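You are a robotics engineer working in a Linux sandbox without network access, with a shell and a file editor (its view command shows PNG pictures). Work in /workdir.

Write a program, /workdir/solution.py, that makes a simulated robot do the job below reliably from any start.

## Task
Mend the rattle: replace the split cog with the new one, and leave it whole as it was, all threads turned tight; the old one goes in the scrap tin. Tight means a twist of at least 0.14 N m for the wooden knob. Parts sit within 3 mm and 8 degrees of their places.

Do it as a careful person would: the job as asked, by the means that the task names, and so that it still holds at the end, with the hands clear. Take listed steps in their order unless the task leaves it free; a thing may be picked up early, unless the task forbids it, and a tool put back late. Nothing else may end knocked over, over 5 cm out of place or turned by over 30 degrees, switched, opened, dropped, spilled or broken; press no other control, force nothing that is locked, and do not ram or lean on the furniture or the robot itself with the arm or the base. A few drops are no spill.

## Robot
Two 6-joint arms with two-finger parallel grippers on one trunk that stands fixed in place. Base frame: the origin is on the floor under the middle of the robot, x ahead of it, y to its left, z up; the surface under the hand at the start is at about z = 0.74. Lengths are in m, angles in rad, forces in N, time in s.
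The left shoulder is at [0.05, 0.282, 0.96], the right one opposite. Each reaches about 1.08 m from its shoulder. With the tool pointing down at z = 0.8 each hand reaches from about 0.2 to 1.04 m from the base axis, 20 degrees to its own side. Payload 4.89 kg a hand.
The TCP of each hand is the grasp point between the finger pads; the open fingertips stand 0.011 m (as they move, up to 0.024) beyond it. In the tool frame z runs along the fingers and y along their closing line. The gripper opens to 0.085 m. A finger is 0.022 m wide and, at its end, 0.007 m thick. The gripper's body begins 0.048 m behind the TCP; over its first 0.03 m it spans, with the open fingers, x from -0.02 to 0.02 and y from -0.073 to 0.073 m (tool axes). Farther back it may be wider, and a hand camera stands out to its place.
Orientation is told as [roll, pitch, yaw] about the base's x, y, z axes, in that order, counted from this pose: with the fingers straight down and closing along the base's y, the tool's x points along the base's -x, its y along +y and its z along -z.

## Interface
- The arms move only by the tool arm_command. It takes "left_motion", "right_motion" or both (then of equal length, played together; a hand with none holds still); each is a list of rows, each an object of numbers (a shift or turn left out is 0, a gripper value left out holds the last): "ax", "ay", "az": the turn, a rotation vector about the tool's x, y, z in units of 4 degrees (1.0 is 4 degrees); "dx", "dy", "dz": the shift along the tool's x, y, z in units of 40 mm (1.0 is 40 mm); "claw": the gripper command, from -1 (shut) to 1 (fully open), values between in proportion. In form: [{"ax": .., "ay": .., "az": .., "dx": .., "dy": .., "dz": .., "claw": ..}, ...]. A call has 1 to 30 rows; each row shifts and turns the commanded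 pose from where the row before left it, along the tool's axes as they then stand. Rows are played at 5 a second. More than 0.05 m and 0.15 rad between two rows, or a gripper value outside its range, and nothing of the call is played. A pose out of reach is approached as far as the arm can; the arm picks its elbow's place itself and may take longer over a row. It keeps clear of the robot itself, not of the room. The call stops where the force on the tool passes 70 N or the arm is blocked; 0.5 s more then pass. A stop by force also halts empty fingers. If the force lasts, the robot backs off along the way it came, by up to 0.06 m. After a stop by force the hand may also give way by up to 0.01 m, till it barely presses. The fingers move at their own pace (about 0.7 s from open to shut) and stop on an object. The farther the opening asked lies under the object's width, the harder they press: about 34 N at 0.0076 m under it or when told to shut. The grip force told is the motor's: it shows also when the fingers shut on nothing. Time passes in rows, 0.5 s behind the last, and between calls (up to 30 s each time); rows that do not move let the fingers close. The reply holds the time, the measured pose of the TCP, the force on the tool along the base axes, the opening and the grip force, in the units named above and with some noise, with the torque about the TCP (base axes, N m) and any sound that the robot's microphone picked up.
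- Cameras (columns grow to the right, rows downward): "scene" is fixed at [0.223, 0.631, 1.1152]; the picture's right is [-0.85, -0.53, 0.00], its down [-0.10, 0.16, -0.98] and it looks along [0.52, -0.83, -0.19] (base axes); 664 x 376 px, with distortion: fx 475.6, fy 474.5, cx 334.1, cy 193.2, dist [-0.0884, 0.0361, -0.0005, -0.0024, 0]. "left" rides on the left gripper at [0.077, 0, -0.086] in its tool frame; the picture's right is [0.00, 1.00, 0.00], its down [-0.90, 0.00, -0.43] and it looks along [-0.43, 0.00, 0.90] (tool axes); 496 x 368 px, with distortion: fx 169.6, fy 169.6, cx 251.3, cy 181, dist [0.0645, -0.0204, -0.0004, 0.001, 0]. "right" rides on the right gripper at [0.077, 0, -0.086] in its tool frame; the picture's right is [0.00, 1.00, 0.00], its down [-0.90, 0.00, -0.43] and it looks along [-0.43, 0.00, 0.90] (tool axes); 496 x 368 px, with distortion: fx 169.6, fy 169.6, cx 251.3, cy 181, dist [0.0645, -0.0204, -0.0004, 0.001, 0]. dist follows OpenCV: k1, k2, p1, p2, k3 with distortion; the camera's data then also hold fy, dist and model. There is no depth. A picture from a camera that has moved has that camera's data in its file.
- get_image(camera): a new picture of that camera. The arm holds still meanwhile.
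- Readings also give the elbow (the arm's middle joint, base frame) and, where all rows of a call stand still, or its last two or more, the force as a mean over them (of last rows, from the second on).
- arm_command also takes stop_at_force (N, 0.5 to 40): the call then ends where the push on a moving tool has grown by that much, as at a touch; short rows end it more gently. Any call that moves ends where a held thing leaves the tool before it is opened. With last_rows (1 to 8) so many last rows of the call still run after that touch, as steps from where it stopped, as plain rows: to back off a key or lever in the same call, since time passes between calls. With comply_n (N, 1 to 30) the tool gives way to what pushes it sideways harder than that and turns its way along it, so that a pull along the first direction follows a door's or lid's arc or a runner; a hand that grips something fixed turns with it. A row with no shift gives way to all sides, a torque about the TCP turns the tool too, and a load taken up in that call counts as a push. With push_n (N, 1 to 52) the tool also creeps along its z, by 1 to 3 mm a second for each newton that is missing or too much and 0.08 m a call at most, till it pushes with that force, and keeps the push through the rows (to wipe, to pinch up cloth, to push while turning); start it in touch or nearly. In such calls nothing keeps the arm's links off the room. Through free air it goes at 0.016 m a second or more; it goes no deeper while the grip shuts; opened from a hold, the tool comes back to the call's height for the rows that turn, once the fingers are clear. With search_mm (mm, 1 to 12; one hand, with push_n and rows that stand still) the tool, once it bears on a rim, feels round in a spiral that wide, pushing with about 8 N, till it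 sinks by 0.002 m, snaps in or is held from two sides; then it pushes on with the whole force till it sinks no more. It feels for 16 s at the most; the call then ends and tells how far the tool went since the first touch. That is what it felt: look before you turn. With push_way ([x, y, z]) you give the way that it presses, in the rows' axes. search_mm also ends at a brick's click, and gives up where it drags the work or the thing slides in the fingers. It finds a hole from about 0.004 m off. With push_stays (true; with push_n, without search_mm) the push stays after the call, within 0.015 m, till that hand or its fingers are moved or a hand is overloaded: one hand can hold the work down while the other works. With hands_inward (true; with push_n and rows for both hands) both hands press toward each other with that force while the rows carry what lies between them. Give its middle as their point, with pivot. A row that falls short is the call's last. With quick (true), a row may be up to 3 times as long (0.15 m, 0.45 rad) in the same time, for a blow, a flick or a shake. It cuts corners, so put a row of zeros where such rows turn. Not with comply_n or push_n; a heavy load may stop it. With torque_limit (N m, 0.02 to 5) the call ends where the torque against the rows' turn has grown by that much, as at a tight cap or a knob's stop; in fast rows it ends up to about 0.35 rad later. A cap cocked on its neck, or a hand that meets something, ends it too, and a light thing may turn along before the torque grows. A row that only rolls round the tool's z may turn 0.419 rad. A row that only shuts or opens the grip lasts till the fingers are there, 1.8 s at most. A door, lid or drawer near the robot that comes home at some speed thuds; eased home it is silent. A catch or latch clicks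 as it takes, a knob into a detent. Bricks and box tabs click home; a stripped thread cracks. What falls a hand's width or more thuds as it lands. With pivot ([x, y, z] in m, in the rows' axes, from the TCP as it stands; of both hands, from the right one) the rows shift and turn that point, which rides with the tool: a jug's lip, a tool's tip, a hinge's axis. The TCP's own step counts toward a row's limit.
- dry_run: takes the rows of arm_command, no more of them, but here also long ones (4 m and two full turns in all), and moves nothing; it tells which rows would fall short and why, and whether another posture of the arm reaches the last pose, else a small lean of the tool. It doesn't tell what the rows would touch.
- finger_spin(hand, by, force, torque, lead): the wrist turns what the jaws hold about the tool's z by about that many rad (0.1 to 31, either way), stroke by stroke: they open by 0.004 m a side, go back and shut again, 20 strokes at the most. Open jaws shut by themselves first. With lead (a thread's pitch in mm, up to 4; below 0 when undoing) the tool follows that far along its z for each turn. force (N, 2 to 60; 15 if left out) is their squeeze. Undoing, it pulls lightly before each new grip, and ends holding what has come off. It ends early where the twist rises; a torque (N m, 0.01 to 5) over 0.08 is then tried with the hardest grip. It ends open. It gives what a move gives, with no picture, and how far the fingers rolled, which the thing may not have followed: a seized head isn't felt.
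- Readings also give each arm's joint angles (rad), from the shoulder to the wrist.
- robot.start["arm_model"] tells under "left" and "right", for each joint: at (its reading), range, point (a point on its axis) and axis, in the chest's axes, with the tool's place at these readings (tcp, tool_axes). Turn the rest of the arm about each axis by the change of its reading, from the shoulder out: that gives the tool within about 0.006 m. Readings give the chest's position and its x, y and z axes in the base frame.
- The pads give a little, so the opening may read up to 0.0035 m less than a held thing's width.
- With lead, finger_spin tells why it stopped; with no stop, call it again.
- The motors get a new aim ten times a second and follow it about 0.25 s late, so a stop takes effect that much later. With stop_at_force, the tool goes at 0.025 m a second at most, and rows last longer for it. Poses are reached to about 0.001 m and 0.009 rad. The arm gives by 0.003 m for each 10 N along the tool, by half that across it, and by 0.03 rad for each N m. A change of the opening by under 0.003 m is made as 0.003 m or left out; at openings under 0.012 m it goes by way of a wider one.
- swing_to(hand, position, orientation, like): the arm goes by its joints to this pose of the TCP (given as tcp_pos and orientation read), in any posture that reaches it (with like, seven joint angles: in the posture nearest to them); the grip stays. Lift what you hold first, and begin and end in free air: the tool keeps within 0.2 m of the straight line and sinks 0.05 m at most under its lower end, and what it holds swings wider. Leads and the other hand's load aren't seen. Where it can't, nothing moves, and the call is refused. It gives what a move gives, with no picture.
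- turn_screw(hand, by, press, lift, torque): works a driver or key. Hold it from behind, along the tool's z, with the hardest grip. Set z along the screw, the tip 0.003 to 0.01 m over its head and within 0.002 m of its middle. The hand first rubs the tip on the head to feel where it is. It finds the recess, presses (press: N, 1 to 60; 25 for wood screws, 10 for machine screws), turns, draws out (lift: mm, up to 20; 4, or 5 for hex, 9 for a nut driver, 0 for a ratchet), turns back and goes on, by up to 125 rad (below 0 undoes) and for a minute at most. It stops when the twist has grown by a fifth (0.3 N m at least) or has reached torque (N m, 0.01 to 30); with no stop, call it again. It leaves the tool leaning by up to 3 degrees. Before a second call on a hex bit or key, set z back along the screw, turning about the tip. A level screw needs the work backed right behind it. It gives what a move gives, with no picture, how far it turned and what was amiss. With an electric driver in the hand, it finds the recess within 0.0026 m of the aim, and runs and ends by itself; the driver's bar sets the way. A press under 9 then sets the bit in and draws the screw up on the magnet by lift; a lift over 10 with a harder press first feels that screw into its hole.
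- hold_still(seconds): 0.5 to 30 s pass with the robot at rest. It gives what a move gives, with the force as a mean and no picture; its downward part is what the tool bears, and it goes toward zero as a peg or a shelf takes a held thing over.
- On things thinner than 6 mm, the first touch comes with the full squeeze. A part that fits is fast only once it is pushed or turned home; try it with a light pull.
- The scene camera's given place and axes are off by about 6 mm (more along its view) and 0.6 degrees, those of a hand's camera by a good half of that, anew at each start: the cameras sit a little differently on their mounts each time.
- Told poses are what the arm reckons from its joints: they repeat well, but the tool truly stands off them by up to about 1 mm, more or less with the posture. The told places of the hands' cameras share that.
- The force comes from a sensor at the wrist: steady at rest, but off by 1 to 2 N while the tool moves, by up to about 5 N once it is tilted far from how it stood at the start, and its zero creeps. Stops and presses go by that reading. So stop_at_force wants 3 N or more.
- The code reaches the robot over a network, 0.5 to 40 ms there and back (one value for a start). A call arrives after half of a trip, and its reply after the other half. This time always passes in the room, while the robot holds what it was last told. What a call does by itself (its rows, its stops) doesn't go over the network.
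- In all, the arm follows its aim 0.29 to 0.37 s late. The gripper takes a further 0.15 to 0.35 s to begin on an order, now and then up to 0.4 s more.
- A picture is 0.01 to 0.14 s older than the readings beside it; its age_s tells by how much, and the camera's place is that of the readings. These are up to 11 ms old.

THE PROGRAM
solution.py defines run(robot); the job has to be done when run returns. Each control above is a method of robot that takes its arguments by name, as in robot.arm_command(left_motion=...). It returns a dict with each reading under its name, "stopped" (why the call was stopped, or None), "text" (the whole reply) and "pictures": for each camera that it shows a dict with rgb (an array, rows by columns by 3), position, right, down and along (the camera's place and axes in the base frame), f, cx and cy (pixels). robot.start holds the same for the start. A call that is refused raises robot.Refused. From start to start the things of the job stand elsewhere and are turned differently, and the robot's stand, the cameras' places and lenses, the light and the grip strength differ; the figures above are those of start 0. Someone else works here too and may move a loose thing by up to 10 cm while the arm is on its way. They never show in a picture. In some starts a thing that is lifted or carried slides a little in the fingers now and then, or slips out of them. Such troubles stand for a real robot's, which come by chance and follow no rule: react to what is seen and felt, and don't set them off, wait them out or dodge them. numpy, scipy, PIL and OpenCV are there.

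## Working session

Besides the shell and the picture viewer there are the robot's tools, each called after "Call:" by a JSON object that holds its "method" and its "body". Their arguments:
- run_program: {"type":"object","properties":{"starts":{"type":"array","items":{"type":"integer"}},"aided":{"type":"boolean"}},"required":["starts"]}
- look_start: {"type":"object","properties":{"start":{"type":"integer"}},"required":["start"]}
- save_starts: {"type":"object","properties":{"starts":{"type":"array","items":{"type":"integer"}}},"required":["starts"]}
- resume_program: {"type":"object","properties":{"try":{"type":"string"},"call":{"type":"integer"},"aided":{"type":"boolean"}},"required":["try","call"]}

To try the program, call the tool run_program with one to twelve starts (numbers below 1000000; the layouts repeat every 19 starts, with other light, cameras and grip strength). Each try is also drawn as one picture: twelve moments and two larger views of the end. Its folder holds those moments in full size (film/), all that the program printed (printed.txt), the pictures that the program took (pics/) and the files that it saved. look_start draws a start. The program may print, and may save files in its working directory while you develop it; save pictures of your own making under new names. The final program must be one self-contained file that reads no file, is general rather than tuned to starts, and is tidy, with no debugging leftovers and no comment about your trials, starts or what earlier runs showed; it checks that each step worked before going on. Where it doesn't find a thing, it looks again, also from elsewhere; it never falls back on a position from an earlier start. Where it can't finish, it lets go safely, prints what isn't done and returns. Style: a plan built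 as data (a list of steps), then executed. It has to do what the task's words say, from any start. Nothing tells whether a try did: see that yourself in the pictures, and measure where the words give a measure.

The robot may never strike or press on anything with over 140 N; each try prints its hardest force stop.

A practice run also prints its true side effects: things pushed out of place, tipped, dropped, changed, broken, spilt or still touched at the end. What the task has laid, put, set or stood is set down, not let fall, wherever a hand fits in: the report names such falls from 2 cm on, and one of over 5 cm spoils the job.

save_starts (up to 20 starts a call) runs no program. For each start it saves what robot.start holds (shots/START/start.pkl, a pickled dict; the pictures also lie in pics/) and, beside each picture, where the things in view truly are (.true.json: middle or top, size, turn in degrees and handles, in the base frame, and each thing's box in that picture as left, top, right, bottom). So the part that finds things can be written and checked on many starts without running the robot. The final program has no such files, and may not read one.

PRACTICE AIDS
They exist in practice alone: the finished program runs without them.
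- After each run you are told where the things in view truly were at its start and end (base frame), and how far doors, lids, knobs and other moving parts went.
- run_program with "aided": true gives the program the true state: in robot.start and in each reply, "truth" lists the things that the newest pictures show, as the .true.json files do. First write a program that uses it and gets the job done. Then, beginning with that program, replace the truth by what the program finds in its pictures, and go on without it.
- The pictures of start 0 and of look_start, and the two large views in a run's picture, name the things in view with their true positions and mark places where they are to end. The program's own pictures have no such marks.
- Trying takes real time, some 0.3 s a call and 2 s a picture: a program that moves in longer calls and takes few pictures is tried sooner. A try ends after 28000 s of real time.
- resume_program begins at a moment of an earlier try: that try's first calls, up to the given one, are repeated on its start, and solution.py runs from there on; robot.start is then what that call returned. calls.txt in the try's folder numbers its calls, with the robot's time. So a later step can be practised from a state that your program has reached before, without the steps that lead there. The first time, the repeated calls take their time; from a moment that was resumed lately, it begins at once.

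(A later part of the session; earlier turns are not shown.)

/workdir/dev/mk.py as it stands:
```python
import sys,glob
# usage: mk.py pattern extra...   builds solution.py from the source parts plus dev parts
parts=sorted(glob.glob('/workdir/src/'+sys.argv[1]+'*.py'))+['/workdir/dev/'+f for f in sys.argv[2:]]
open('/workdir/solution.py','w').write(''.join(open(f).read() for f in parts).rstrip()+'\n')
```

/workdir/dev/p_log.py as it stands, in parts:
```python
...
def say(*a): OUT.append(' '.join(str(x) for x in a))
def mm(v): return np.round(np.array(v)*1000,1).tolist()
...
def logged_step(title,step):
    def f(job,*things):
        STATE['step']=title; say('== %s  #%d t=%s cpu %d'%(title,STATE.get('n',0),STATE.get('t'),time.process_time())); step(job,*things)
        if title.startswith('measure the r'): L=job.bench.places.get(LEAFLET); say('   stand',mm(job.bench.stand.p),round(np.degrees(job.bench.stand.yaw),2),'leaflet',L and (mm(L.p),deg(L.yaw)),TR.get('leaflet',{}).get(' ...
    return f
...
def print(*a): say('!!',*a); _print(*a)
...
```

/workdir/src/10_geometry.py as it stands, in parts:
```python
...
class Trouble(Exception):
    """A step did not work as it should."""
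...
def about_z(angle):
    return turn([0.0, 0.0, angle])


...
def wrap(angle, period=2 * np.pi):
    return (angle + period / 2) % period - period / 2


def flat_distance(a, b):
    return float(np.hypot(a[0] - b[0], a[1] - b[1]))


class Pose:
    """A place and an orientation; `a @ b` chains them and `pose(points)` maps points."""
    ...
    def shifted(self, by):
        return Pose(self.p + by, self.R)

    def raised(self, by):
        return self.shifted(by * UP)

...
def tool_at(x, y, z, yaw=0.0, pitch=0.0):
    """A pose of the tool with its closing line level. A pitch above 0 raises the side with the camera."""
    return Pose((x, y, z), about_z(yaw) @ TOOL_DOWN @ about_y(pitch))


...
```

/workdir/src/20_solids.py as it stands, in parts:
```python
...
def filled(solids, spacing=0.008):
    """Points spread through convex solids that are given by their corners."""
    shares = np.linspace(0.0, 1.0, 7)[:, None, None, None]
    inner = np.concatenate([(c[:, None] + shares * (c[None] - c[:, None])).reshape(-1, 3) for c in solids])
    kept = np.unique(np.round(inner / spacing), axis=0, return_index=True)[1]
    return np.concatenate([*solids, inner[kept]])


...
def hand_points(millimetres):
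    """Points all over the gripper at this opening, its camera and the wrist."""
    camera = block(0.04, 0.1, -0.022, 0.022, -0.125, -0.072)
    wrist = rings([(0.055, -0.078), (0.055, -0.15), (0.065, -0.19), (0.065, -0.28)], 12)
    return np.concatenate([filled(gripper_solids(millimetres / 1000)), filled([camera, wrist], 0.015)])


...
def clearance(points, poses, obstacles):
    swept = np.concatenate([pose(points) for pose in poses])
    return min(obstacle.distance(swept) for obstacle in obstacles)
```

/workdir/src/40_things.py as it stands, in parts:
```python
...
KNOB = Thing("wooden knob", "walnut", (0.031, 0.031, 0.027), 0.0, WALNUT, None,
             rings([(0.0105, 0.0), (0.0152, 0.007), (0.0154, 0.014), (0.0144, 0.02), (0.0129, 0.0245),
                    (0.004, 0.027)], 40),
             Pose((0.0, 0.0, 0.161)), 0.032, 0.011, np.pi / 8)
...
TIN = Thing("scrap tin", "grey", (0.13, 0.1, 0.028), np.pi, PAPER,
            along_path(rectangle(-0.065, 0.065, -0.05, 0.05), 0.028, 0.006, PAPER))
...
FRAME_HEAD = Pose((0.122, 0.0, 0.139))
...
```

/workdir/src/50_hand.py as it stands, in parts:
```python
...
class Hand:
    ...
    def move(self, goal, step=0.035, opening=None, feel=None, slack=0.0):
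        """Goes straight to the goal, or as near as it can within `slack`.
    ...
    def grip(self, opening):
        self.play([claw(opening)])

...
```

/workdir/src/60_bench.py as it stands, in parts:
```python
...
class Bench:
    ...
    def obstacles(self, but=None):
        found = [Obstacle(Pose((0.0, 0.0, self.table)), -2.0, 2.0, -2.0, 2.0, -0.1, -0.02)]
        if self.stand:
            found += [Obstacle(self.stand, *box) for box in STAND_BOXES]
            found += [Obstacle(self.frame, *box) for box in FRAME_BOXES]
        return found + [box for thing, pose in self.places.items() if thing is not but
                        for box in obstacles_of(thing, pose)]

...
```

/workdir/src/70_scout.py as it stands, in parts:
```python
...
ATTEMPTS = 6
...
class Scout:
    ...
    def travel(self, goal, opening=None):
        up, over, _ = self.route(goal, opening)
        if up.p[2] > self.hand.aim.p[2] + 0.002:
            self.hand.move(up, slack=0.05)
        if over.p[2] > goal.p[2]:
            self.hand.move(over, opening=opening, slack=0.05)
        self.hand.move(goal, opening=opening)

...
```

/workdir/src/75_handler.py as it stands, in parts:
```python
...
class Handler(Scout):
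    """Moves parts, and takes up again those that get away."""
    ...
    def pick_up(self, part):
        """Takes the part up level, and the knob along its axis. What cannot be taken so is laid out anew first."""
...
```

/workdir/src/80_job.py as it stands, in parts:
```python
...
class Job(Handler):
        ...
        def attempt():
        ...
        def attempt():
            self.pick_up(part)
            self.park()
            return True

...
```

Call:
{"method": "run_program", "body": {"starts": [90,91,92,93,94,95,96,97,98,99], "aided": true}}

```text
start 90: the program ran to its end; ended at 665 s after 179 calls; force stops 0; side effects: none; picture: runs/024_start90/film.png
truly, at the start (base frame, m): rattle frame middle [0.7, 0.039, 0.864], turned -90.0 degrees; rattle tongue middle [0.7, 0.018, 0.863], turned -90.0 degrees; cog middle [0.679, -0.145, 0.753], turned 116.0 degrees; top cheek middle [0.7, 0.039, 0.884], turned -90.0 degrees; brass collar middle [0.7, 0.095, 0.893], turned -90.0 degrees; wooden knob middle [0.7, 0.095, 0.914], turned -90.0 degrees; split cog middle [0.7, 0.095, 0.864], turned -90.0 degrees; scrap tin top [0.68, -0.29, 0.744], turned -90.0 degrees; rattle handle middle [0.7, 0.095, 0.831], turned -90.0 degrees; scrap tin middle [0.68, -0.29, 0.754], turned -90.0 degrees
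truly, at the end (base frame, m): rattle frame middle [0.701, 0.039, 0.864], turned -89.0 degrees; rattle tongue middle [0.701, 0.018, 0.863], turned -89.0 degrees; cog middle [0.7, 0.095, 0.864], turned 90.0 degrees; top cheek middle [0.701, 0.039, 0.884], turned -89.0 degrees; brass collar middle [0.7, 0.095, 0.893], turned -89.0 degrees; wooden knob middle [0.7, 0.095, 0.914], turned -107.0 degrees; split cog middle [0.68, -0.288, 0.757], turned 157.0 degrees; scrap tin top [0.68, -0.29, 0.744], turned -90.0 degrees; rattle handle middle [0.7, 0.095, 0.831], turned -89.0 degrees
The rattle is mended.

start 91: the program ran to its end; ended at 667 s after 171 calls; force stops 0; side effects: none; picture: runs/024_start91/film.png
truly, at the start (base frame, m): rattle frame middle [0.7, 0.089, 0.864], turned -90.0 degrees; cog middle [0.628, 0.19, 0.753], turned 152.0 degrees; top cheek middle [0.7, 0.089, 0.884], turned -90.0 degrees; brass collar middle [0.7, 0.145, 0.893], turned -90.0 degrees; wooden knob middle [0.7, 0.145, 0.914], turned -90.0 degrees; split cog middle [0.7, 0.145, 0.864], turned -90.0 degrees; scrap tin top [0.581, 0.035, 0.744], turned -92.0 degrees; scrap tin middle [0.581, 0.035, 0.754], turned -92.0 degrees; rattle handle middle [0.7, 0.145, 0.831], turned -90.0 degrees; leaflet middle [0.91, -0.003, 0.873], turned -111.0 degrees
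truly, at the end (base frame, m): rattle frame middle [0.7, 0.089, 0.864], turned -90.0 degrees; rattle tongue middle [0.7, 0.068, 0.863], turned -90.0 degrees; cog middle [0.7, 0.144, 0.864], turned -90.0 degrees; top cheek middle [0.7, 0.088, 0.884], turned -90.0 degrees; brass collar middle [0.7, 0.144, 0.893], turned -90.0 degrees; wooden knob middle [0.7, 0.145, 0.914], turned -92.0 degrees; split cog middle [0.58, 0.035, 0.757], turned -180.0 degrees; scrap tin top [0.581, 0.035, 0.744], turned -93.0 degrees; rattle handle middle [0.7, 0.145, 0.831], turned -89.0 degrees; scrap tin middle [0.581, 0.035, 0.754], turned -93.0 degrees
The rattle is mended.

start 92: the program ran to its end; ended at 663 s after 177 calls; force stops 0; side effects: none; picture: runs/024_start92/film.png
truly, at the start (base frame, m): rattle frame middle [0.65, 0.039, 0.864], turned -90.0 degrees; cog middle [0.734, -0.128, 0.753], turned -167.0 degrees; top cheek middle [0.65, 0.039, 0.884], turned -90.0 degrees; brass collar middle [0.65, 0.095, 0.893], turned -90.0 degrees; wooden knob middle [0.65, 0.095, 0.914], turned -90.0 degrees; split cog middle [0.65, 0.095, 0.864], turned -90.0 degrees; scrap tin top [0.63, -0.29, 0.744], turned -90.0 degrees; scrap tin middle [0.63, -0.29, 0.754], turned -90.0 degrees; rattle handle middle [0.65, 0.095, 0.831], turned -90.0 degrees
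truly, at the end (base frame, m): rattle frame middle [0.65, 0.039, 0.864], turned -90.0 degrees; rattle tongue middle [0.65, 0.018, 0.863], turned -90.0 degrees; cog middle [0.65, 0.095, 0.864], turned -90.0 degrees; top cheek middle [0.65, 0.039, 0.884], turned -90.0 degrees; brass collar middle [0.65, 0.095, 0.893], turned -90.0 degrees; wooden knob middle [0.65, 0.095, 0.914], turned -97.0 degrees; split cog middle [0.63, -0.288, 0.757], turned -180.0 degrees; scrap tin top [0.63, -0.29, 0.744], turned -90.0 degrees; rattle handle middle [0.65, 0.095, 0.831], turned -88.0 degrees
The rattle is mended.

start 93: the program ran to its end; ended at 661 s after 169 calls; force stops 0; side effects: none; picture: runs/024_start93/film.png
truly, at the start (base frame, m): rattle frame middle [0.65, 0.089, 0.864], turned -90.0 degrees; cog middle [0.777, 0.04, 0.753], turned -92.0 degrees; top cheek middle [0.65, 0.089, 0.884], turned -90.0 degrees; brass collar middle [0.65, 0.145, 0.893], turned -90.0 degrees; wooden knob middle [0.65, 0.145, 0.914], turned -90.0 degrees; split cog middle [0.65, 0.145, 0.864], turned -90.0 degrees; scrap tin top [0.63, -0.24, 0.744], turned -90.0 degrees; rattle handle middle [0.65, 0.145, 0.831], turned -90.0 degrees; scrap tin middle [0.63, -0.24, 0.754], turned -90.0 degrees
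truly, at the end (base frame, m): rattle frame middle [0.65, 0.089, 0.864], turned -90.0 degrees; rattle tongue middle [0.65, 0.068, 0.863], turned -90.0 degrees; cog middle [0.65, 0.145, 0.864], turned 180.0 degrees; top cheek middle [0.65, 0.089, 0.884], turned -90.0 degrees; brass collar middle [0.65, 0.145, 0.893], turned -90.0 degrees; wooden knob middle [0.65, 0.145, 0.914], turned -102.0 degrees; split cog middle [0.632, -0.239, 0.757], turned 0.0 degrees; scrap tin top [0.63, -0.24, 0.744], turned -90.0 degrees; rattle handle middle [0.65, 0.145, 0.831], turned -88.0 degrees
The rattle is mended.

start 94: the program ran to its end; ended at 666 s after 169 calls; force stops 0; side effects: none; picture: runs/024_start94/film.png
truly, at the start (base frame, m): rattle frame middle [0.75, 0.139, 0.864], turned -90.0 degrees; cog middle [0.823, -0.028, 0.753], turned 171.0 degrees; top cheek middle [0.75, 0.139, 0.884], turned -90.0 degrees; brass collar middle [0.75, 0.195, 0.893], turned -90.0 degrees; wooden knob middle [0.75, 0.195, 0.914], turned -90.0 degrees; split cog middle [0.75, 0.195, 0.864], turned -90.0 degrees; scrap tin top [0.636, 0.018, 0.744], turned 30.0 degrees; rattle handle middle [0.75, 0.195, 0.831], turned -90.0 degrees; scrap tin middle [0.636, 0.018, 0.754], turned 30.0 degrees
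truly, at the end (base frame, m): rattle frame middle [0.751, 0.139, 0.864], turned -90.0 degrees; rattle tongue middle [0.751, 0.118, 0.863], turned -90.0 degrees; cog middle [0.75, 0.195, 0.864], turned 89.0 degrees; top cheek middle [0.751, 0.139, 0.884], turned -90.0 degrees; brass collar middle [0.75, 0.195, 0.893], turned -90.0 degrees; wooden knob middle [0.75, 0.195, 0.914], turned -109.0 degrees; split cog middle [0.636, 0.018, 0.757], turned -45.0 degrees; scrap tin top [0.636, 0.018, 0.744], turned 30.0 degrees; rattle handle middle [0.75, 0.195, 0.831], turned -88.0 degrees; scrap tin middle [0.636, 0.018, 0.754], turned 30.0 degrees
The rattle is mended.

start 95: the program ran to its end; ended at 683 s after 178 calls; force stops 0; side effects: none; picture: runs/024_start95/film.png
truly, at the start (base frame, m): rattle frame middle [0.7, 0.039, 0.864], turned -90.0 degrees; rattle tongue middle [0.7, 0.018, 0.863], turned -90.0 degrees; cog middle [0.663, -0.143, 0.753], turned 171.0 degrees; top cheek middle [0.7, 0.039, 0.884], turned -90.0 degrees; brass collar middle [0.7, 0.095, 0.893], turned -90.0 degrees; wooden knob middle [0.7, 0.095, 0.914], turned -90.0 degrees; split cog middle [0.7, 0.095, 0.864], turned -90.0 degrees; scrap tin top [0.68, -0.29, 0.744], turned -90.0 degrees; scrap tin middle [0.68, -0.29, 0.754], turned -90.0 degrees; rattle handle middle [0.7, 0.095, 0.831], turned -90.0 degrees
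truly, at the end (base frame, m): rattle frame middle [0.7, 0.039, 0.864], turned -90.0 degrees; rattle tongue middle [0.7, 0.018, 0.863], turned -90.0 degrees; cog middle [0.7, 0.095, 0.864], turned -91.0 degrees; top cheek middle [0.7, 0.039, 0.884], turned -90.0 degrees; brass collar middle [0.7, 0.095, 0.893], turned -90.0 degrees; wooden knob middle [0.7, 0.095, 0.914], turned -96.0 degrees; split cog middle [0.683, -0.291, 0.757], turned 158.0 degrees; scrap tin top [0.68, -0.29, 0.744], turned -90.0 degrees; rattle handle middle [0.7, 0.095, 0.831], turned -88.0 degrees
The rattle is mended.

start 96: the program ran to its end; ended at 664 s after 171 calls; force stops 0; side effects: none; picture: runs/024_start96/film.png
truly, at the start (base frame, m): rattle frame middle [0.65, 0.089, 0.864], turned -90.0 degrees; rattle tongue middle [0.65, 0.068, 0.863], turned -90.0 degrees; cog middle [0.512, 0.034, 0.753], turned 63.0 degrees; top cheek middle [0.65, 0.089, 0.884], turned -90.0 degrees; brass collar middle [0.65, 0.145, 0.893], turned -90.0 degrees; wooden knob middle [0.65, 0.145, 0.914], turned -90.0 degrees; split cog middle [0.65, 0.145, 0.864], turned -90.0 degrees; scrap tin top [0.63, -0.24, 0.744], turned -90.0 degrees; scrap tin middle [0.63, -0.24, 0.754], turned -90.0 degrees; rattle handle middle [0.65, 0.145, 0.831], turned -90.0 degrees
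truly, at the end (base frame, m): rattle frame middle [0.65, 0.089, 0.864], turned -89.0 degrees; rattle tongue middle [0.65, 0.068, 0.863], turned -89.0 degrees; cog middle [0.65, 0.145, 0.864], turned 90.0 degrees; top cheek middle [0.651, 0.089, 0.884], turned -89.0 degrees; brass collar middle [0.65, 0.145, 0.893], turned -89.0 degrees; wooden knob middle [0.65, 0.145, 0.914], turned -109.0 degrees; split cog middle [0.631, -0.239, 0.757], turned -180.0 degrees; scrap tin top [0.63, -0.24, 0.744], turned -90.0 degrees; rattle handle middle [0.65, 0.145, 0.831], turned -88.0 degrees
The rattle is mended.

start 97: the program ran to its end; ended at 661 s after 170 calls; force stops 0; side effects: none; picture: runs/024_start97/film.png
truly, at the start (base frame, m): rattle frame middle [0.55, 0.089, 0.864], turned -90.0 degrees; rattle tongue middle [0.55, 0.068, 0.863], turned -90.0 degrees; cog middle [0.409, -0.033, 0.753], turned -3.0 degrees; top cheek middle [0.55, 0.089, 0.884], turned -90.0 degrees; brass collar middle [0.55, 0.145, 0.893], turned -90.0 degrees; wooden knob middle [0.55, 0.145, 0.914], turned -90.0 degrees; split cog middle [0.55, 0.145, 0.864], turned -90.0 degrees; scrap tin top [0.53, -0.24, 0.744], turned -90.0 degrees; rattle handle middle [0.55, 0.145, 0.831], turned -90.0 degrees; scrap tin middle [0.53, -0.24, 0.754], turned -90.0 degrees; leaflet middle [0.82, 0.132, 0.873], turned -86.0 degrees
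truly, at the end (base frame, m): rattle frame middle [0.55, 0.089, 0.864], turned -90.0 degrees; rattle tongue middle [0.55, 0.068, 0.863], turned -90.0 degrees; cog middle [0.55, 0.145, 0.864], turned 90.0 degrees; top cheek middle [0.55, 0.089, 0.884], turned -89.0 degrees; brass collar middle [0.55, 0.145, 0.893], turned -81.0 degrees; wooden knob middle [0.55, 0.145, 0.914], turned -111.0 degrees; split cog middle [0.53, -0.239, 0.757], turned -180.0 degrees; scrap tin top [0.53, -0.24, 0.744], turned -90.0 degrees; rattle handle middle [0.55, 0.145, 0.831], turned -89.0 degrees; leaflet middle [0.82, 0.132, 0.873], turned -86.0 degrees
The rattle is mended.

start 98: the program ran to its end; ended at 666 s after 171 calls; force stops 0; side effects: none; picture: runs/024_start98/film.png
truly, at the start (base frame, m): rattle frame middle [0.6, 0.039, 0.864], turned -90.0 degrees; rattle tongue middle [0.6, 0.018, 0.863], turned -90.0 degrees; cog middle [0.524, -0.143, 0.753], turned -71.0 degrees; top cheek middle [0.6, 0.039, 0.884], turned -90.0 degrees; brass collar middle [0.6, 0.095, 0.893], turned -90.0 degrees; wooden knob middle [0.6, 0.095, 0.914], turned -90.0 degrees; split cog middle [0.6, 0.095, 0.864], turned -90.0 degrees; scrap tin top [0.58, -0.29, 0.744], turned -90.0 degrees; rattle handle middle [0.6, 0.095, 0.831], turned -90.0 degrees; leaflet middle [0.926, 0.167, 0.873], turned -70.0 degrees; scrap tin middle [0.58, -0.29, 0.754], turned -90.0 degrees
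truly, at the end (base frame, m): rattle frame middle [0.6, 0.039, 0.864], turned -90.0 degrees; rattle tongue middle [0.6, 0.018, 0.863], turned -90.0 degrees; cog middle [0.599, 0.094, 0.864], turned 1.0 degrees; top cheek middle [0.6, 0.038, 0.884], turned -90.0 degrees; brass collar middle [0.599, 0.094, 0.893], turned -98.0 degrees; wooden knob middle [0.6, 0.095, 0.914], turned -109.0 degrees; split cog middle [0.579, -0.289, 0.757], turned 180.0 degrees; scrap tin top [0.58, -0.29, 0.744], turned -90.0 degrees; rattle handle middle [0.6, 0.095, 0.831], turned -89.0 degrees
The rattle is mended.

start 99: the program ran to its end; ended at 726 s after 211 calls; force stops 0; side effects: none; picture: runs/024_start99/film.png
truly, at the start (base frame, m): rattle frame middle [0.6, 0.089, 0.864], turned -90.0 degrees; rattle tongue middle [0.6, 0.068, 0.863], turned -90.0 degrees; cog middle [0.506, 0.028, 0.753], turned -16.0 degrees; top cheek middle [0.6, 0.089, 0.884], turned -90.0 degrees; brass collar middle [0.6, 0.145, 0.893], turned -90.0 degrees; wooden knob middle [0.6, 0.145, 0.914], turned -90.0 degrees; split cog middle [0.6, 0.145, 0.864], turned -90.0 degrees; scrap tin top [0.607, -0.112, 0.744], turned -19.0 degrees; scrap tin middle [0.607, -0.112, 0.754], turned -19.0 degrees; rattle handle middle [0.6, 0.145, 0.831], turned -90.0 degrees
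truly, at the end (base frame, m): rattle frame middle [0.6, 0.089, 0.864], turned -90.0 degrees; rattle tongue middle [0.6, 0.068, 0.863], turned -90.0 degrees; cog middle [0.6, 0.145, 0.864], turned -90.0 degrees; top cheek middle [0.6, 0.089, 0.884], turned -91.0 degrees; brass collar middle [0.6, 0.145, 0.893], turned -91.0 degrees; wooden knob middle [0.6, 0.145, 0.914], turned -100.0 degrees; split cog middle [0.609, -0.112, 0.757], turned 45.0 degrees; scrap tin top [0.607, -0.112, 0.744], turned -19.0 degrees; rattle handle middle [0.6, 0.145, 0.831], turned -88.0 degrees
The rattle is mended.
```

```bash
cd /workdir && ls runs | tail -3 && tail -5 solution.py && grep -hE "False|laid out|!!|feel_top" runs/024_*/trace.txt | cut -c1-160 | sort | uniq -c | sort -rn | head -30
```

```text
024_start97
024_start98
024_start99
def run(robot):
    try: _run(Spy(robot))
    except Exception: say(traceback.format_exc()); _print('CRASH',traceback.format_exc()[-600:])
    say('end',STATE.get('n'),STATE.get('t'),'cpu',round(time.process_time()),'dry',STATE.get('dry'))
    pickle.dump(LOG,open('log.pkl','wb')); open('trace.txt','w').write('\n'.join(OUT)+'\n')
     10 !! The rattle is mended.
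      4    feel_top -1.2
      3    feel_top 0.3
      3    feel_top -1.4
      2    feel_top 0.2
      2    feel_top -0.0
      1    still new cog False None  pic 11
      1    still new cog False ('shift', [0.3, 0.4, 0.0]) err [0.6, 0.3, 0.6] tilt 0/0 pic 26
      1    feel_top 0.6
      1    feel_top 0.0
      1    feel_top -1.5
      1    feel_top -1.3
      1    feel_top -1.0
      1    feel_top -0.1
```

Call:
{"method": "run_program", "body": {"starts": [100,101,102,103,104,105,106,107,108], "aided": true}}

```text
start 100: the program ran to its end; ended at 669 s after 171 calls; force stops 0; side effects: none; picture: runs/025_start100/film.png
truly, at the start (base frame, m): rattle frame middle [0.6, 0.089, 0.864], turned -90.0 degrees; rattle tongue middle [0.6, 0.068, 0.863], turned -90.0 degrees; cog middle [0.646, -0.09, 0.753], turned -118.0 degrees; top cheek middle [0.6, 0.089, 0.884], turned -90.0 degrees; brass collar middle [0.6, 0.145, 0.893], turned -90.0 degrees; wooden knob middle [0.6, 0.145, 0.914], turned -90.0 degrees; split cog middle [0.6, 0.145, 0.864], turned -90.0 degrees; scrap tin top [0.464, -0.155, 0.744], turned 70.0 degrees; rattle handle middle [0.6, 0.145, 0.831], turned -90.0 degrees; scrap tin middle [0.464, -0.155, 0.754], turned 70.0 degrees; leaflet middle [0.836, -0.025, 0.873], turned -87.0 degrees
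truly, at the end (base frame, m): rattle frame middle [0.6, 0.089, 0.864], turned -90.0 degrees; rattle tongue middle [0.6, 0.068, 0.863], turned -90.0 degrees; cog middle [0.6, 0.145, 0.864], turned -179.0 degrees; top cheek middle [0.6, 0.089, 0.884], turned -90.0 degrees; brass collar middle [0.6, 0.144, 0.893], turned -91.0 degrees; wooden knob middle [0.6, 0.145, 0.914], turned -86.0 degrees; split cog middle [0.465, -0.155, 0.757], turned 0.0 degrees; scrap tin top [0.464, -0.155, 0.744], turned 70.0 degrees; rattle handle middle [0.6, 0.145, 0.831], turned -89.0 degrees
The rattle is mended.

start 101: the program ran to its end; ended at 685 s after 171 calls; force stops 0; side effects: none; picture: runs/025_start101/film.png
truly, at the start (base frame, m): rattle frame middle [0.6, 0.089, 0.864], turned -90.0 degrees; rattle tongue middle [0.6, 0.068, 0.863], turned -90.0 degrees; cog middle [0.674, -0.056, 0.753], turned 76.0 degrees; top cheek middle [0.6, 0.089, 0.884], turned -90.0 degrees; brass collar middle [0.6, 0.145, 0.893], turned -90.0 degrees; wooden knob middle [0.6, 0.145, 0.914], turned -90.0 degrees; split cog middle [0.6, 0.145, 0.864], turned -90.0 degrees; scrap tin top [0.53, -0.148, 0.744], turned 24.0 degrees; rattle handle middle [0.6, 0.145, 0.831], turned -90.0 degrees; scrap tin middle [0.53, -0.148, 0.754], turned 24.0 degrees; leaflet middle [0.875, 0.209, 0.873], turned -80.0 degrees
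truly, at the end (base frame, m): rattle frame middle [0.6, 0.089, 0.864], turned -90.0 degrees; rattle tongue middle [0.601, 0.068, 0.863], turned -90.0 degrees; cog middle [0.6, 0.145, 0.864], turned 90.0 degrees; top cheek middle [0.601, 0.089, 0.884], turned -90.0 degrees; brass collar middle [0.6, 0.145, 0.893], turned -90.0 degrees; wooden knob middle [0.6, 0.145, 0.914], turned -108.0 degrees; split cog middle [0.53, -0.148, 0.757], turned 135.0 degrees; scrap tin top [0.53, -0.148, 0.744], turned 24.0 degrees; rattle handle middle [0.6, 0.145, 0.831], turned -89.0 degrees
The rattle is mended.

start 102: the program ran to its end; ended at 670 s after 178 calls; force stops 0; side effects: none; picture: runs/025_start102/film.png
truly, at the start (base frame, m): rattle frame middle [0.6, 0.139, 0.864], turned -90.0 degrees; rattle tongue middle [0.6, 0.118, 0.863], turned -90.0 degrees; cog middle [0.711, -0.043, 0.753], turned -127.0 degrees; top cheek middle [0.6, 0.139, 0.884], turned -90.0 degrees; brass collar middle [0.6, 0.195, 0.893], turned -90.0 degrees; wooden knob middle [0.6, 0.195, 0.914], turned -90.0 degrees; split cog middle [0.6, 0.195, 0.864], turned -90.0 degrees; scrap tin top [0.58, -0.19, 0.744], turned -90.0 degrees; rattle handle middle [0.6, 0.195, 0.831], turned -90.0 degrees; scrap tin middle [0.58, -0.19, 0.754], turned -90.0 degrees; leaflet middle [0.893, 0.183, 0.873], turned -85.0 degrees
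truly, at the end (base frame, m): rattle frame middle [0.6, 0.139, 0.864], turned -90.0 degrees; rattle tongue middle [0.6, 0.118, 0.863], turned -90.0 degrees; cog middle [0.6, 0.195, 0.864], turned -89.0 degrees; top cheek middle [0.6, 0.139, 0.884], turned -90.0 degrees; brass collar middle [0.6, 0.195, 0.893], turned -90.0 degrees; wooden knob middle [0.6, 0.195, 0.914], turned -107.0 degrees; split cog middle [0.584, -0.188, 0.757], turned 0.0 degrees; scrap tin top [0.58, -0.19, 0.744], turned -90.0 degrees; rattle handle middle [0.6, 0.195, 0.831], turned -88.0 degrees
The rattle is mended.

start 103: the program ran to its end; ended at 659 s after 171 calls; force stops 0; side effects: none; picture: runs/025_start103/film.png
truly, at the start (base frame, m): rattle frame middle [0.6, 0.139, 0.864], turned -90.0 degrees; rattle tongue middle [0.6, 0.118, 0.863], turned -90.0 degrees; cog middle [0.632, -0.042, 0.753], turned 174.0 degrees; top cheek middle [0.6, 0.139, 0.884], turned -90.0 degrees; brass collar middle [0.6, 0.195, 0.893], turned -90.0 degrees; wooden knob middle [0.6, 0.195, 0.914], turned -90.0 degrees; split cog middle [0.6, 0.195, 0.864], turned -90.0 degrees; scrap tin top [0.502, -0.151, 0.744], turned -169.0 degrees; rattle handle middle [0.6, 0.195, 0.831], turned -90.0 degrees; leaflet middle [0.828, 0.219, 0.873], turned -84.0 degrees; scrap tin middle [0.502, -0.151, 0.754], turned -169.0 degrees
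truly, at the end (base frame, m): rattle frame middle [0.6, 0.139, 0.864], turned -90.0 degrees; rattle tongue middle [0.601, 0.118, 0.863], turned -90.0 degrees; cog middle [0.6, 0.195, 0.864], turned 90.0 degrees; top cheek middle [0.6, 0.139, 0.884], turned -90.0 degrees; brass collar middle [0.6, 0.195, 0.893], turned -84.0 degrees; wooden knob middle [0.6, 0.195, 0.914], turned -114.0 degrees; split cog middle [0.504, -0.152, 0.757], turned -67.0 degrees; scrap tin top [0.502, -0.151, 0.744], turned -169.0 degrees; rattle handle middle [0.6, 0.195, 0.831], turned -89.0 degrees; leaflet middle [0.828, 0.219, 0.873], turned -84.0 degrees
The rattle is mended.

start 104: the program ran to its end; ended at 740 s after 221 calls; force stops 0; side effects: none; picture: runs/025_start104/film.png
truly, at the start (base frame, m): rattle frame middle [0.75, 0.139, 0.864], turned -90.0 degrees; cog middle [0.871, 0.173, 0.753], turned -36.0 degrees; top cheek middle [0.75, 0.139, 0.884], turned -90.0 degrees; brass collar middle [0.75, 0.195, 0.893], turned -90.0 degrees; wooden knob middle [0.75, 0.195, 0.914], turned -90.0 degrees; split cog middle [0.75, 0.195, 0.864], turned -90.0 degrees; scrap tin top [0.73, -0.19, 0.744], turned -90.0 degrees; scrap tin middle [0.73, -0.19, 0.754], turned -90.0 degrees; rattle handle middle [0.75, 0.195, 0.831], turned -90.0 degrees
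truly, at the end (base frame, m): rattle frame middle [0.75, 0.139, 0.864], turned -90.0 degrees; rattle tongue middle [0.75, 0.118, 0.863], turned -90.0 degrees; cog middle [0.75, 0.195, 0.864], turned 180.0 degrees; top cheek middle [0.751, 0.139, 0.884], turned -90.0 degrees; brass collar middle [0.75, 0.195, 0.893], turned -98.0 degrees; wooden knob middle [0.75, 0.195, 0.914], turned -116.0 degrees; split cog middle [0.731, -0.188, 0.757], turned 0.0 degrees; scrap tin top [0.73, -0.19, 0.744], turned -90.0 degrees; rattle handle middle [0.75, 0.195, 0.831], turned -89.0 degrees
Lost the top cheek (it slipped out of the fingers); looking for it.
The rattle is mended.

start 105: the program ran to its end; ended at 666 s after 171 calls; force stops 0; side effects: none; picture: runs/025_start105/film.png
truly, at the start (base frame, m): rattle frame middle [0.65, 0.139, 0.864], turned -90.0 degrees; cog middle [0.571, -0.032, 0.753], turned 176.0 degrees; top cheek middle [0.65, 0.139, 0.884], turned -90.0 degrees; brass collar middle [0.65, 0.195, 0.893], turned -90.0 degrees; wooden knob middle [0.65, 0.195, 0.914], turned -90.0 degrees; split cog middle [0.65, 0.195, 0.864], turned -90.0 degrees; scrap tin top [0.63, -0.19, 0.744], turned -90.0 degrees; scrap tin middle [0.63, -0.19, 0.754], turned -90.0 degrees; rattle handle middle [0.65, 0.195, 0.831], turned -90.0 degrees; leaflet middle [0.858, 0.036, 0.873], turned -108.0 degrees
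truly, at the end (base frame, m): rattle frame middle [0.65, 0.139, 0.864], turned -90.0 degrees; rattle tongue middle [0.65, 0.118, 0.863], turned -90.0 degrees; cog middle [0.65, 0.195, 0.864], turned 91.0 degrees; top cheek middle [0.65, 0.139, 0.884], turned -90.0 degrees; brass collar middle [0.65, 0.195, 0.893], turned -90.0 degrees; wooden knob middle [0.65, 0.195, 0.914], turned -85.0 degrees; split cog middle [0.63, -0.19, 0.757], turned 0.0 degrees; scrap tin top [0.63, -0.19, 0.744], turned -90.0 degrees; rattle handle middle [0.65, 0.195, 0.831], turned -88.0 degrees
The rattle is mended.

start 106: the program ran to its end; ended at 678 s after 171 calls; force stops 0; side effects: none; picture: runs/025_start106/film.png
truly, at the start (base frame, m): rattle frame middle [0.55, 0.039, 0.864], turned -90.0 degrees; rattle tongue middle [0.55, 0.018, 0.863], turned -90.0 degrees; cog middle [0.516, 0.209, 0.753], turned -133.0 degrees; top cheek middle [0.55, 0.039, 0.884], turned -90.0 degrees; brass collar middle [0.55, 0.095, 0.893], turned -90.0 degrees; wooden knob middle [0.55, 0.095, 0.914], turned -90.0 degrees; split cog middle [0.55, 0.095, 0.864], turned -90.0 degrees; scrap tin top [0.49, -0.257, 0.744], turned -103.0 degrees; scrap tin middle [0.49, -0.257, 0.754], turned -103.0 degrees; rattle handle middle [0.55, 0.095, 0.831], turned -90.0 degrees; leaflet middle [0.892, 0.155, 0.873], turned -81.0 degrees
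truly, at the end (base frame, m): rattle frame middle [0.551, 0.039, 0.864], turned -90.0 degrees; rattle tongue middle [0.551, 0.018, 0.863], turned -90.0 degrees; cog middle [0.55, 0.095, 0.864], turned 0.0 degrees; top cheek middle [0.551, 0.039, 0.884], turned -89.0 degrees; brass collar middle [0.55, 0.095, 0.893], turned -90.0 degrees; wooden knob middle [0.55, 0.095, 0.914], turned -96.0 degrees; split cog middle [0.491, -0.256, 0.757], turned -180.0 degrees; scrap tin top [0.49, -0.257, 0.744], turned -103.0 degrees; rattle handle middle [0.55, 0.095, 0.831], turned -88.0 degrees; scrap tin middle [0.49, -0.257, 0.754], turned -103.0 degrees
The rattle is mended.

start 107: the program ran to its end; ended at 749 s after 220 calls; force stops 0; side effects: none; picture: runs/025_start107/film.png
truly, at the start (base frame, m): rattle frame middle [0.65, 0.139, 0.864], turned -90.0 degrees; cog middle [0.575, 0.31, 0.753], turned -77.0 degrees; top cheek middle [0.65, 0.139, 0.884], turned -90.0 degrees; brass collar middle [0.65, 0.195, 0.893], turned -90.0 degrees; wooden knob middle [0.65, 0.195, 0.914], turned -90.0 degrees; split cog middle [0.65, 0.195, 0.864], turned -90.0 degrees; scrap tin top [0.63, -0.19, 0.744], turned -90.0 degrees; scrap tin middle [0.63, -0.19, 0.754], turned -90.0 degrees; rattle handle middle [0.65, 0.195, 0.831], turned -90.0 degrees
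truly, at the end (base frame, m): rattle frame middle [0.65, 0.139, 0.864], turned -90.0 degrees; rattle tongue middle [0.65, 0.118, 0.863], turned -90.0 degrees; cog middle [0.65, 0.195, 0.864], turned 180.0 degrees; top cheek middle [0.65, 0.139, 0.884], turned -90.0 degrees; brass collar middle [0.65, 0.195, 0.893], turned -47.0 degrees; wooden knob middle [0.65, 0.195, 0.914], turned -78.0 degrees; split cog middle [0.63, -0.189, 0.757], turned 0.0 degrees; scrap tin top [0.63, -0.19, 0.744], turned -90.0 degrees; rattle handle middle [0.65, 0.195, 0.831], turned -89.0 degrees
Lost the brass collar (it slipped out of the fingers); looking for it.
The rattle is mended.

start 108: the program ran to its end; ended at 672 s after 170 calls; force stops 0; side effects: none; picture: runs/025_start108/film.png
truly, at the start (base frame, m): rattle frame middle [0.7, 0.089, 0.864], turned -90.0 degrees; cog middle [0.787, 0.177, 0.753], turned 134.0 degrees; top cheek middle [0.7, 0.089, 0.884], turned -90.0 degrees; brass collar middle [0.7, 0.145, 0.893], turned -90.0 degrees; wooden knob middle [0.7, 0.145, 0.914], turned -90.0 degrees; split cog middle [0.7, 0.145, 0.864], turned -90.0 degrees; scrap tin top [0.586, -0.008, 0.744], turned -114.0 degrees; rattle handle middle [0.7, 0.145, 0.831], turned -90.0 degrees; scrap tin middle [0.586, -0.008, 0.754], turned -114.0 degrees
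truly, at the end (base frame, m): rattle frame middle [0.7, 0.089, 0.864], turned -90.0 degrees; rattle tongue middle [0.7, 0.068, 0.863], turned -90.0 degrees; cog middle [0.7, 0.145, 0.864], turned -90.0 degrees; top cheek middle [0.7, 0.089, 0.884], turned -90.0 degrees; brass collar middle [0.7, 0.145, 0.893], turned -90.0 degrees; wooden knob middle [0.7, 0.145, 0.914], turned -112.0 degrees; split cog middle [0.586, -0.007, 0.757], turned -179.0 degrees; scrap tin top [0.586, -0.008, 0.744], turned -114.0 degrees; rattle handle middle [0.7, 0.145, 0.831], turned -88.0 degrees
The rattle is mended.
```

```bash
cd /workdir && cat > dev/p_stop.py <<'E'

def with_recovery(self, part, attempt):
    for _ in range(ATTEMPTS):
        try:
            if attempt(): return
        except Lost as loss:
            print('slip of',part.name,'at',np.round(self.hand.pose.p,3).tolist()); raise Trouble('stopped after the slip')
Handler.with_recovery=with_recovery
PLAN=PLAN[:10]
E
python dev/mk.py '' p_log.py p_stop.py; sed -n '/== put the split/,/== fit the new/p' runs/018_start56/trace.txt | cut -c1-220
```

```text
== put the split cog in the scrap tin  #76 t=334.9 cpu 6
      grasp yaw 90 pitch 0 at [0.75, 0.196, 0.876] # 77
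    #85 arm_command {} p [0.7498, 0.1961, 0.9647] F [1.3, -0.1, -0.3] w 0.0387 ['stopped in row 3 (left hand): the held thing left the tool; the commanded pose is now the measured one']
!! Lost the split cog (it slipped out of the fingers); looking for it.
      sight scrap tin [(0.95, 0.8)]
   still scrap tin True ('shift', [0.3, -0.7, 0.0]) err [0.3, 1.0, 0.5] tilt 0/0 pic 9
      likeliest 9 [(0.81, [0.749, 0.197, 0.87]), (0.22, [0.841, 0.147, 0.78]), (0.17, [0.836, 0.092, 0.795])]
      likeliest 3 [(0.72, [0.749, 0.197, 0.87])]
   examine split cog guess [0.749, 0.197, 0.87] -> [0.747, 0.199, 0.876] err [-3.1, 3.6, 11.9] tilt 86/0 pic 22 # 122
      grasp yaw -58 pitch -24 at [0.744, 0.203, 0.887] # 123
    #134 arm_command {'stop_at_force': 3} p [0.784, 0.3754, 0.7786] F [-0.3, 2.3, -6.2] w 0.052 ['touch']
      likeliest 3 [(0.83, [0.77, 0.363, 0.774])]
   examine split cog guess [0.78, 0.366, 0.753] -> [0.77, 0.361, 0.766] err [-0.4, 0.5, 1.1] tilt 90/90 pic 25 # 146
   laid out
      grasp yaw 66 pitch -24 at [0.768, 0.356, 0.783] # 147
    #160 arm_command {'stop_at_force': 3} p [0.7869, 0.3806, 0.7621] F [-0.4, 1.8, -5.9] w 0.0496 ['touch']
      likeliest 3 [(0.93, [0.781, 0.365, 0.759])]
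   examine split cog guess [0.781, 0.365, 0.753] -> [0.78, 0.364, 0.753] err [0.1, 0.4, 0.5] tilt 0/180 pic 28 # 173
   laid out
      grasp yaw 18 pitch 0 at [0.78, 0.364, 0.765] # 174
      sight split cog [(0.83, 0.4)]
   still split cog True ('shift', [-0.3, 0.2, -0.0]) err [-0.3, 0.6, 0.5] tilt 0/180 pic 29
      sight scrap tin [(0.67, 0.3)]
   still scrap tin True ('shift', [-0.1, 0.2, 0.0]) err [0.2, 1.2, 0.5] tilt 0/0 pic 30
    #188 arm_command {'stop_at_force': 3} p [0.6373, 0.0183, 0.7727] F [0.9, -0.2, 1.0] w 0.0496 ['touch']
== fit the new cog  #190 t=526.4 cpu 12
```

Call:
{"method": "run_program", "body": {"starts": [56], "aided": true}}

```text
start 56: the program ran to its end; ended at 366 s after 88 calls; force stops 0; side effects: none; picture: runs/026_start56/film.png
truly, at the start (base frame, m): rattle frame middle [0.75, 0.139, 0.864], turned -90.0 degrees; cog middle [0.823, -0.028, 0.753], turned 171.0 degrees; top cheek middle [0.75, 0.139, 0.884], turned -90.0 degrees; brass collar middle [0.75, 0.195, 0.893], turned -90.0 degrees; wooden knob middle [0.75, 0.195, 0.914], turned -90.0 degrees; split cog middle [0.75, 0.195, 0.864], turned -90.0 degrees; scrap tin top [0.636, 0.018, 0.744], turned 30.0 degrees; scrap tin middle [0.636, 0.018, 0.754], turned 30.0 degrees; rattle handle middle [0.75, 0.195, 0.831], turned -90.0 degrees
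truly, at the end (base frame, m): rattle frame middle [0.75, 0.139, 0.864], turned -90.0 degrees; rattle tongue middle [0.75, 0.118, 0.863], turned -90.0 degrees; cog middle [0.823, -0.028, 0.753], turned 171.0 degrees; top cheek middle [0.76, 0.525, 0.745], turned 180.0 degrees; brass collar middle [0.68, 0.385, 0.745], turned -83.0 degrees; wooden knob middle [0.698, 0.306, 0.753], turned -107.0 degrees; split cog middle [0.636, 0.019, 0.757], turned 134.0 degrees; scrap tin top [0.636, 0.018, 0.744], turned 30.0 degrees; scrap tin middle [0.636, 0.018, 0.754], turned 30.0 degrees; rattle handle middle [0.75, 0.195, 0.831], turned -89.0 degrees; leaflet middle [0.973, 0.259, 0.873], turned -98.0 degrees
The rattle is mended.
```

```bash
cd /workdir && cat > solution.py <<'E'
def run(robot):
    robot.hold_still(seconds=2)
E
```

```text
(no output)
```

Call:
{"method": "resume_program", "body": {"try": "018_start56", "call": 86}}

```text
start 56: the program ran to its end; ended at 355 s after 1 calls; force stops 0; side effects: none; picture: runs/027_start56/film.png
truly, at the start (base frame, m): rattle frame middle [0.75, 0.139, 0.864], turned -90.0 degrees; cog middle [0.823, -0.028, 0.753], turned 171.0 degrees; top cheek middle [0.75, 0.139, 0.884], turned -90.0 degrees; brass collar middle [0.75, 0.195, 0.893], turned -90.0 degrees; wooden knob middle [0.75, 0.195, 0.914], turned -90.0 degrees; split cog middle [0.75, 0.195, 0.864], turned -90.0 degrees; scrap tin top [0.636, 0.018, 0.744], turned 30.0 degrees; scrap tin middle [0.636, 0.018, 0.754], turned 30.0 degrees; rattle handle middle [0.75, 0.195, 0.831], turned -90.0 degrees
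truly, at the end (base frame, m): rattle frame middle [0.75, 0.139, 0.864], turned -90.0 degrees; rattle tongue middle [0.75, 0.118, 0.863], turned -90.0 degrees; cog middle [0.823, -0.028, 0.753], turned 171.0 degrees; top cheek middle [0.76, 0.526, 0.745], turned 180.0 degrees; brass collar middle [0.681, 0.386, 0.745], turned -90.0 degrees; wooden knob middle [0.698, 0.306, 0.753], turned -104.0 degrees; split cog middle [0.75, 0.195, 0.864], turned -87.0 degrees; scrap tin top [0.636, 0.018, 0.744], turned 30.0 degrees; rattle handle middle [0.75, 0.195, 0.831], turned -89.0 degrees; leaflet middle [0.973, 0.259, 0.873], turned -98.0 degrees; scrap tin middle [0.636, 0.018, 0.754], turned 30.0 degrees
```

```bash
cd /workdir && cat > dev/p_stage.py <<'E'

def shove_tin(job):
    b,h=job.bench,job.hand; tin=b.places[TIN]
    best=None
    for sgn in(1,-1):
        wall=tin((0.0,sgn*0.048,0.028+0.006)); yaw=wrap(tin.yaw,np.pi)
        g=tool_at(*wall,yaw); room=clearance(hand_points(25),[g],b.obstacles(but=TIN)[1:])
        if best is None or room>best[0]: best=(room,g)
    g=best[1]; job.travel(g.raised(0.05),0.025); h.move(g,step=0.005); h.grip(0.0)
    shifts=[0.085*about_z(a)[:,0] for a in np.arange(0,6.28,0.5)]
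    s=max(shifts,key=lambda s:min(clearance(filled([TIN.solid]),[tin.shifted(s)],b.obstacles(but=TIN)[1:]),0.08)-0.1*flat_distance(tin.p+s,(0.6,0.0)))
    g=Pose(g.p+s,about_z(0.3)@g.R); h.move(g.raised(0.002),step=0.01); h.grip(0.025); h.move(g.raised(0.06)); say('   shoved',mm(s))
def swing(job):
    b,h=job.bench,job.hand; grip=FRAME_HEAD@tool_at(0,0,0.005); a=0.3*(1 if int(h.robot.start['left_tcp_pos'][0]*1e4)%2 else -1)
    job.travel((b.frame@grip).raised(0.04),0.065); h.move(b.frame@grip,step=0.004); h.grip(0.0)
    for k in(1,2,3): h.move(b.stand@Pose(R=about_z(a*k/3))@grip,step=0.004,feel=20)
    h.grip(0.065); h.move(h.aim.raised(0.05)); say('   swung',a)
def quit_loaded(job):
    job.pick_up(KNOB); job.travel(job.hand.aim.raised(0.1)); raise Trouble('staged')
PLAN.insert(9,('shove the tin',logged_step('shove',shove_tin)))
PLAN.insert(11,('swing the frame',logged_step('swing',swing)))
PLAN.insert(15,('quit',logged_step('quit',quit_loaded)))
E
python dev/mk.py '' p_log.py p_stage.py
```

```text
(no output)
```

Call:
{"method": "run_program", "body": {"starts": [109,113,119,122], "aided": true}}

```text
start 109: the program ran to its end; ended at 437 s after 125 calls; force stops 0; side effects: scrap tin was pushed out of place; picture: runs/028_start109/film.png
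truly, at the start (base frame, m): rattle frame middle [0.7, 0.039, 0.864], turned -90.0 degrees; rattle tongue middle [0.7, 0.018, 0.863], turned -90.0 degrees; cog middle [0.679, -0.145, 0.753], turned 116.0 degrees; top cheek middle [0.7, 0.039, 0.884], turned -90.0 degrees; brass collar middle [0.7, 0.095, 0.893], turned -90.0 degrees; wooden knob middle [0.7, 0.095, 0.914], turned -90.0 degrees; split cog middle [0.7, 0.095, 0.864], turned -90.0 degrees; scrap tin top [0.68, -0.29, 0.744], turned -90.0 degrees; scrap tin middle [0.68, -0.29, 0.754], turned -90.0 degrees; rattle handle middle [0.7, 0.095, 0.831], turned -90.0 degrees
truly, at the end (base frame, m): rattle frame middle [0.7, 0.039, 0.864], turned -90.0 degrees; rattle tongue middle [0.7, 0.018, 0.863], turned -90.0 degrees; cog middle [0.679, -0.145, 0.753], turned 116.0 degrees; top cheek middle [0.711, 0.425, 0.745], turned -180.0 degrees; brass collar middle [0.63, 0.286, 0.745], turned -80.0 degrees; wooden knob middle [0.651, 0.205, 0.753], turned -102.0 degrees; split cog middle [0.7, 0.095, 0.864], turned -90.0 degrees; scrap tin top [0.624, -0.339, 0.744], turned -73.0 degrees; rattle handle middle [0.7, 0.095, 0.831], turned -88.0 degrees
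Lost the top cheek (it slipped out of the fingers); looking for it.
Could not shove the tin: the left hand fell 0.059 m short of its goal.
Not done: shove the tin; put the split cog in the scrap tin; swing the frame; fit the new cog; fit the top cheek; fit the collar; quit; screw the knob on tight; take the hand away

start 113: the program ran to its end; ended at 485 s after 152 calls; force stops 0; side effects: scrap tin was pushed out of place; picture: runs/028_start113/film.png
truly, at the start (base frame, m): rattle frame middle [0.75, 0.139, 0.864], turned -90.0 degrees; rattle tongue middle [0.75, 0.118, 0.863], turned -90.0 degrees; cog middle [0.823, -0.028, 0.753], turned 171.0 degrees; top cheek middle [0.75, 0.139, 0.884], turned -90.0 degrees; brass collar middle [0.75, 0.195, 0.893], turned -90.0 degrees; wooden knob middle [0.75, 0.195, 0.914], turned -90.0 degrees; split cog middle [0.75, 0.195, 0.864], turned -90.0 degrees; scrap tin top [0.636, 0.018, 0.744], turned 30.0 degrees; rattle handle middle [0.75, 0.195, 0.831], turned -90.0 degrees; scrap tin middle [0.636, 0.018, 0.754], turned 30.0 degrees
truly, at the end (base frame, m): rattle frame middle [0.727, 0.141, 0.863], turned -106.0 degrees; rattle tongue middle [0.721, 0.121, 0.862], turned -106.0 degrees; cog middle [0.823, -0.028, 0.753], turned 171.0 degrees; top cheek middle [0.76, 0.525, 0.745], turned 0.0 degrees; brass collar middle [0.681, 0.385, 0.745], turned -90.0 degrees; wooden knob middle [0.699, 0.306, 0.753], turned -111.0 degrees; split cog middle [0.569, -0.003, 0.757], turned -23.0 degrees; scrap tin top [0.568, -0.003, 0.744], turned 48.0 degrees; rattle handle middle [0.747, 0.195, 0.832], turned -90.0 degrees; scrap tin middle [0.568, -0.003, 0.754], turned 48.0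 degrees
Could not fit the new cog: the open frame does not look as it should.
Not done: fit the new cog; fit the top cheek; fit the collar; quit; screw the knob on tight; take the hand away

start 119: the program ran to its end; ended at 754 s after 328 calls; force stops 0; side effects: scrap tin was pushed out of place; picture: runs/028_start119/film.png
truly, at the start (base frame, m): rattle frame middle [0.6, 0.089, 0.864], turned -90.0 degrees; rattle tongue middle [0.6, 0.068, 0.863], turned -90.0 degrees; cog middle [0.646, -0.09, 0.753], turned -118.0 degrees; top cheek middle [0.6, 0.089, 0.884], turned -90.0 degrees; brass collar middle [0.6, 0.145, 0.893], turned -90.0 degrees; wooden knob middle [0.6, 0.145, 0.914], turned -90.0 degrees; split cog middle [0.6, 0.145, 0.864], turned -90.0 degrees; scrap tin top [0.464, -0.155, 0.744], turned 70.0 degrees; scrap tin middle [0.464, -0.155, 0.754], turned 70.0 degrees; rattle handle middle [0.6, 0.145, 0.831], turned -90.0 degrees; leaflet middle [0.836, -0.025, 0.873], turned -87.0 degrees
truly, at the end (base frame, m): rattle frame middle [0.6, 0.089, 0.864], turned -90.0 degrees; rattle tongue middle [0.6, 0.068, 0.863], turned -90.0 degrees; cog middle [0.6, 0.145, 0.864], turned -90.0 degrees; top cheek middle [0.601, 0.089, 0.884], turned -90.0 degrees; brass collar middle [0.601, 0.145, 0.893], turned -90.0 degrees; wooden knob middle [0.551, 0.255, 0.753], turned -124.0 degrees; split cog middle [0.4, -0.09, 0.757], turned 0.0 degrees; scrap tin top [0.4, -0.09, 0.744], turned 87.0 degrees; rattle handle middle [0.6, 0.145, 0.831], turned -90.0 degrees
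Lost the brass collar (it slipped out of the fingers); looking for it.
Lost the new cog (it slipped out of the fingers); looking for it.
Could not quit: staged.
Not done: quit; screw the knob on tight; take the hand away

start 122: the program ran to its end; ended at 616 s after 232 calls; force stops 0; side effects: scrap tin was pushed out of place; picture: runs/028_start122/film.png
truly, at the start (base frame, m): rattle frame middle [0.6, 0.139, 0.864], turned -90.0 degrees; rattle tongue middle [0.6, 0.118, 0.863], turned -90.0 degrees; cog middle [0.632, -0.042, 0.753], turned 174.0 degrees; top cheek middle [0.6, 0.139, 0.884], turned -90.0 degrees; brass collar middle [0.6, 0.195, 0.893], turned -90.0 degrees; wooden knob middle [0.6, 0.195, 0.914], turned -90.0 degrees; split cog middle [0.6, 0.195, 0.864], turned -90.0 degrees; scrap tin top [0.502, -0.151, 0.744], turned -169.0 degrees; scrap tin middle [0.502, -0.151, 0.754], turned -169.0 degrees; rattle handle middle [0.6, 0.195, 0.831], turned -90.0 degrees
truly, at the end (base frame, m): rattle frame middle [0.6, 0.139, 0.864], turned -90.0 degrees; rattle tongue middle [0.601, 0.118, 0.863], turned -90.0 degrees; cog middle [0.6, 0.195, 0.864], turned -90.0 degrees; top cheek middle [0.6, 0.138, 0.884], turned -90.0 degrees; brass collar middle [0.601, 0.195, 0.893], turned -91.0 degrees; wooden knob middle [0.551, 0.305, 0.753], turned -133.0 degrees; split cog middle [0.42, -0.102, 0.757], turned 135.0 degrees; scrap tin top [0.42, -0.103, 0.744], turned -153.0 degrees; rattle handle middle [0.6, 0.195, 0.831], turned -90.0 degrees; leaflet middle [0.828, 0.219, 0.873], turned -84.0 degrees
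Could not quit: staged.
Not done: quit; screw the knob on tight; take the hand away
```

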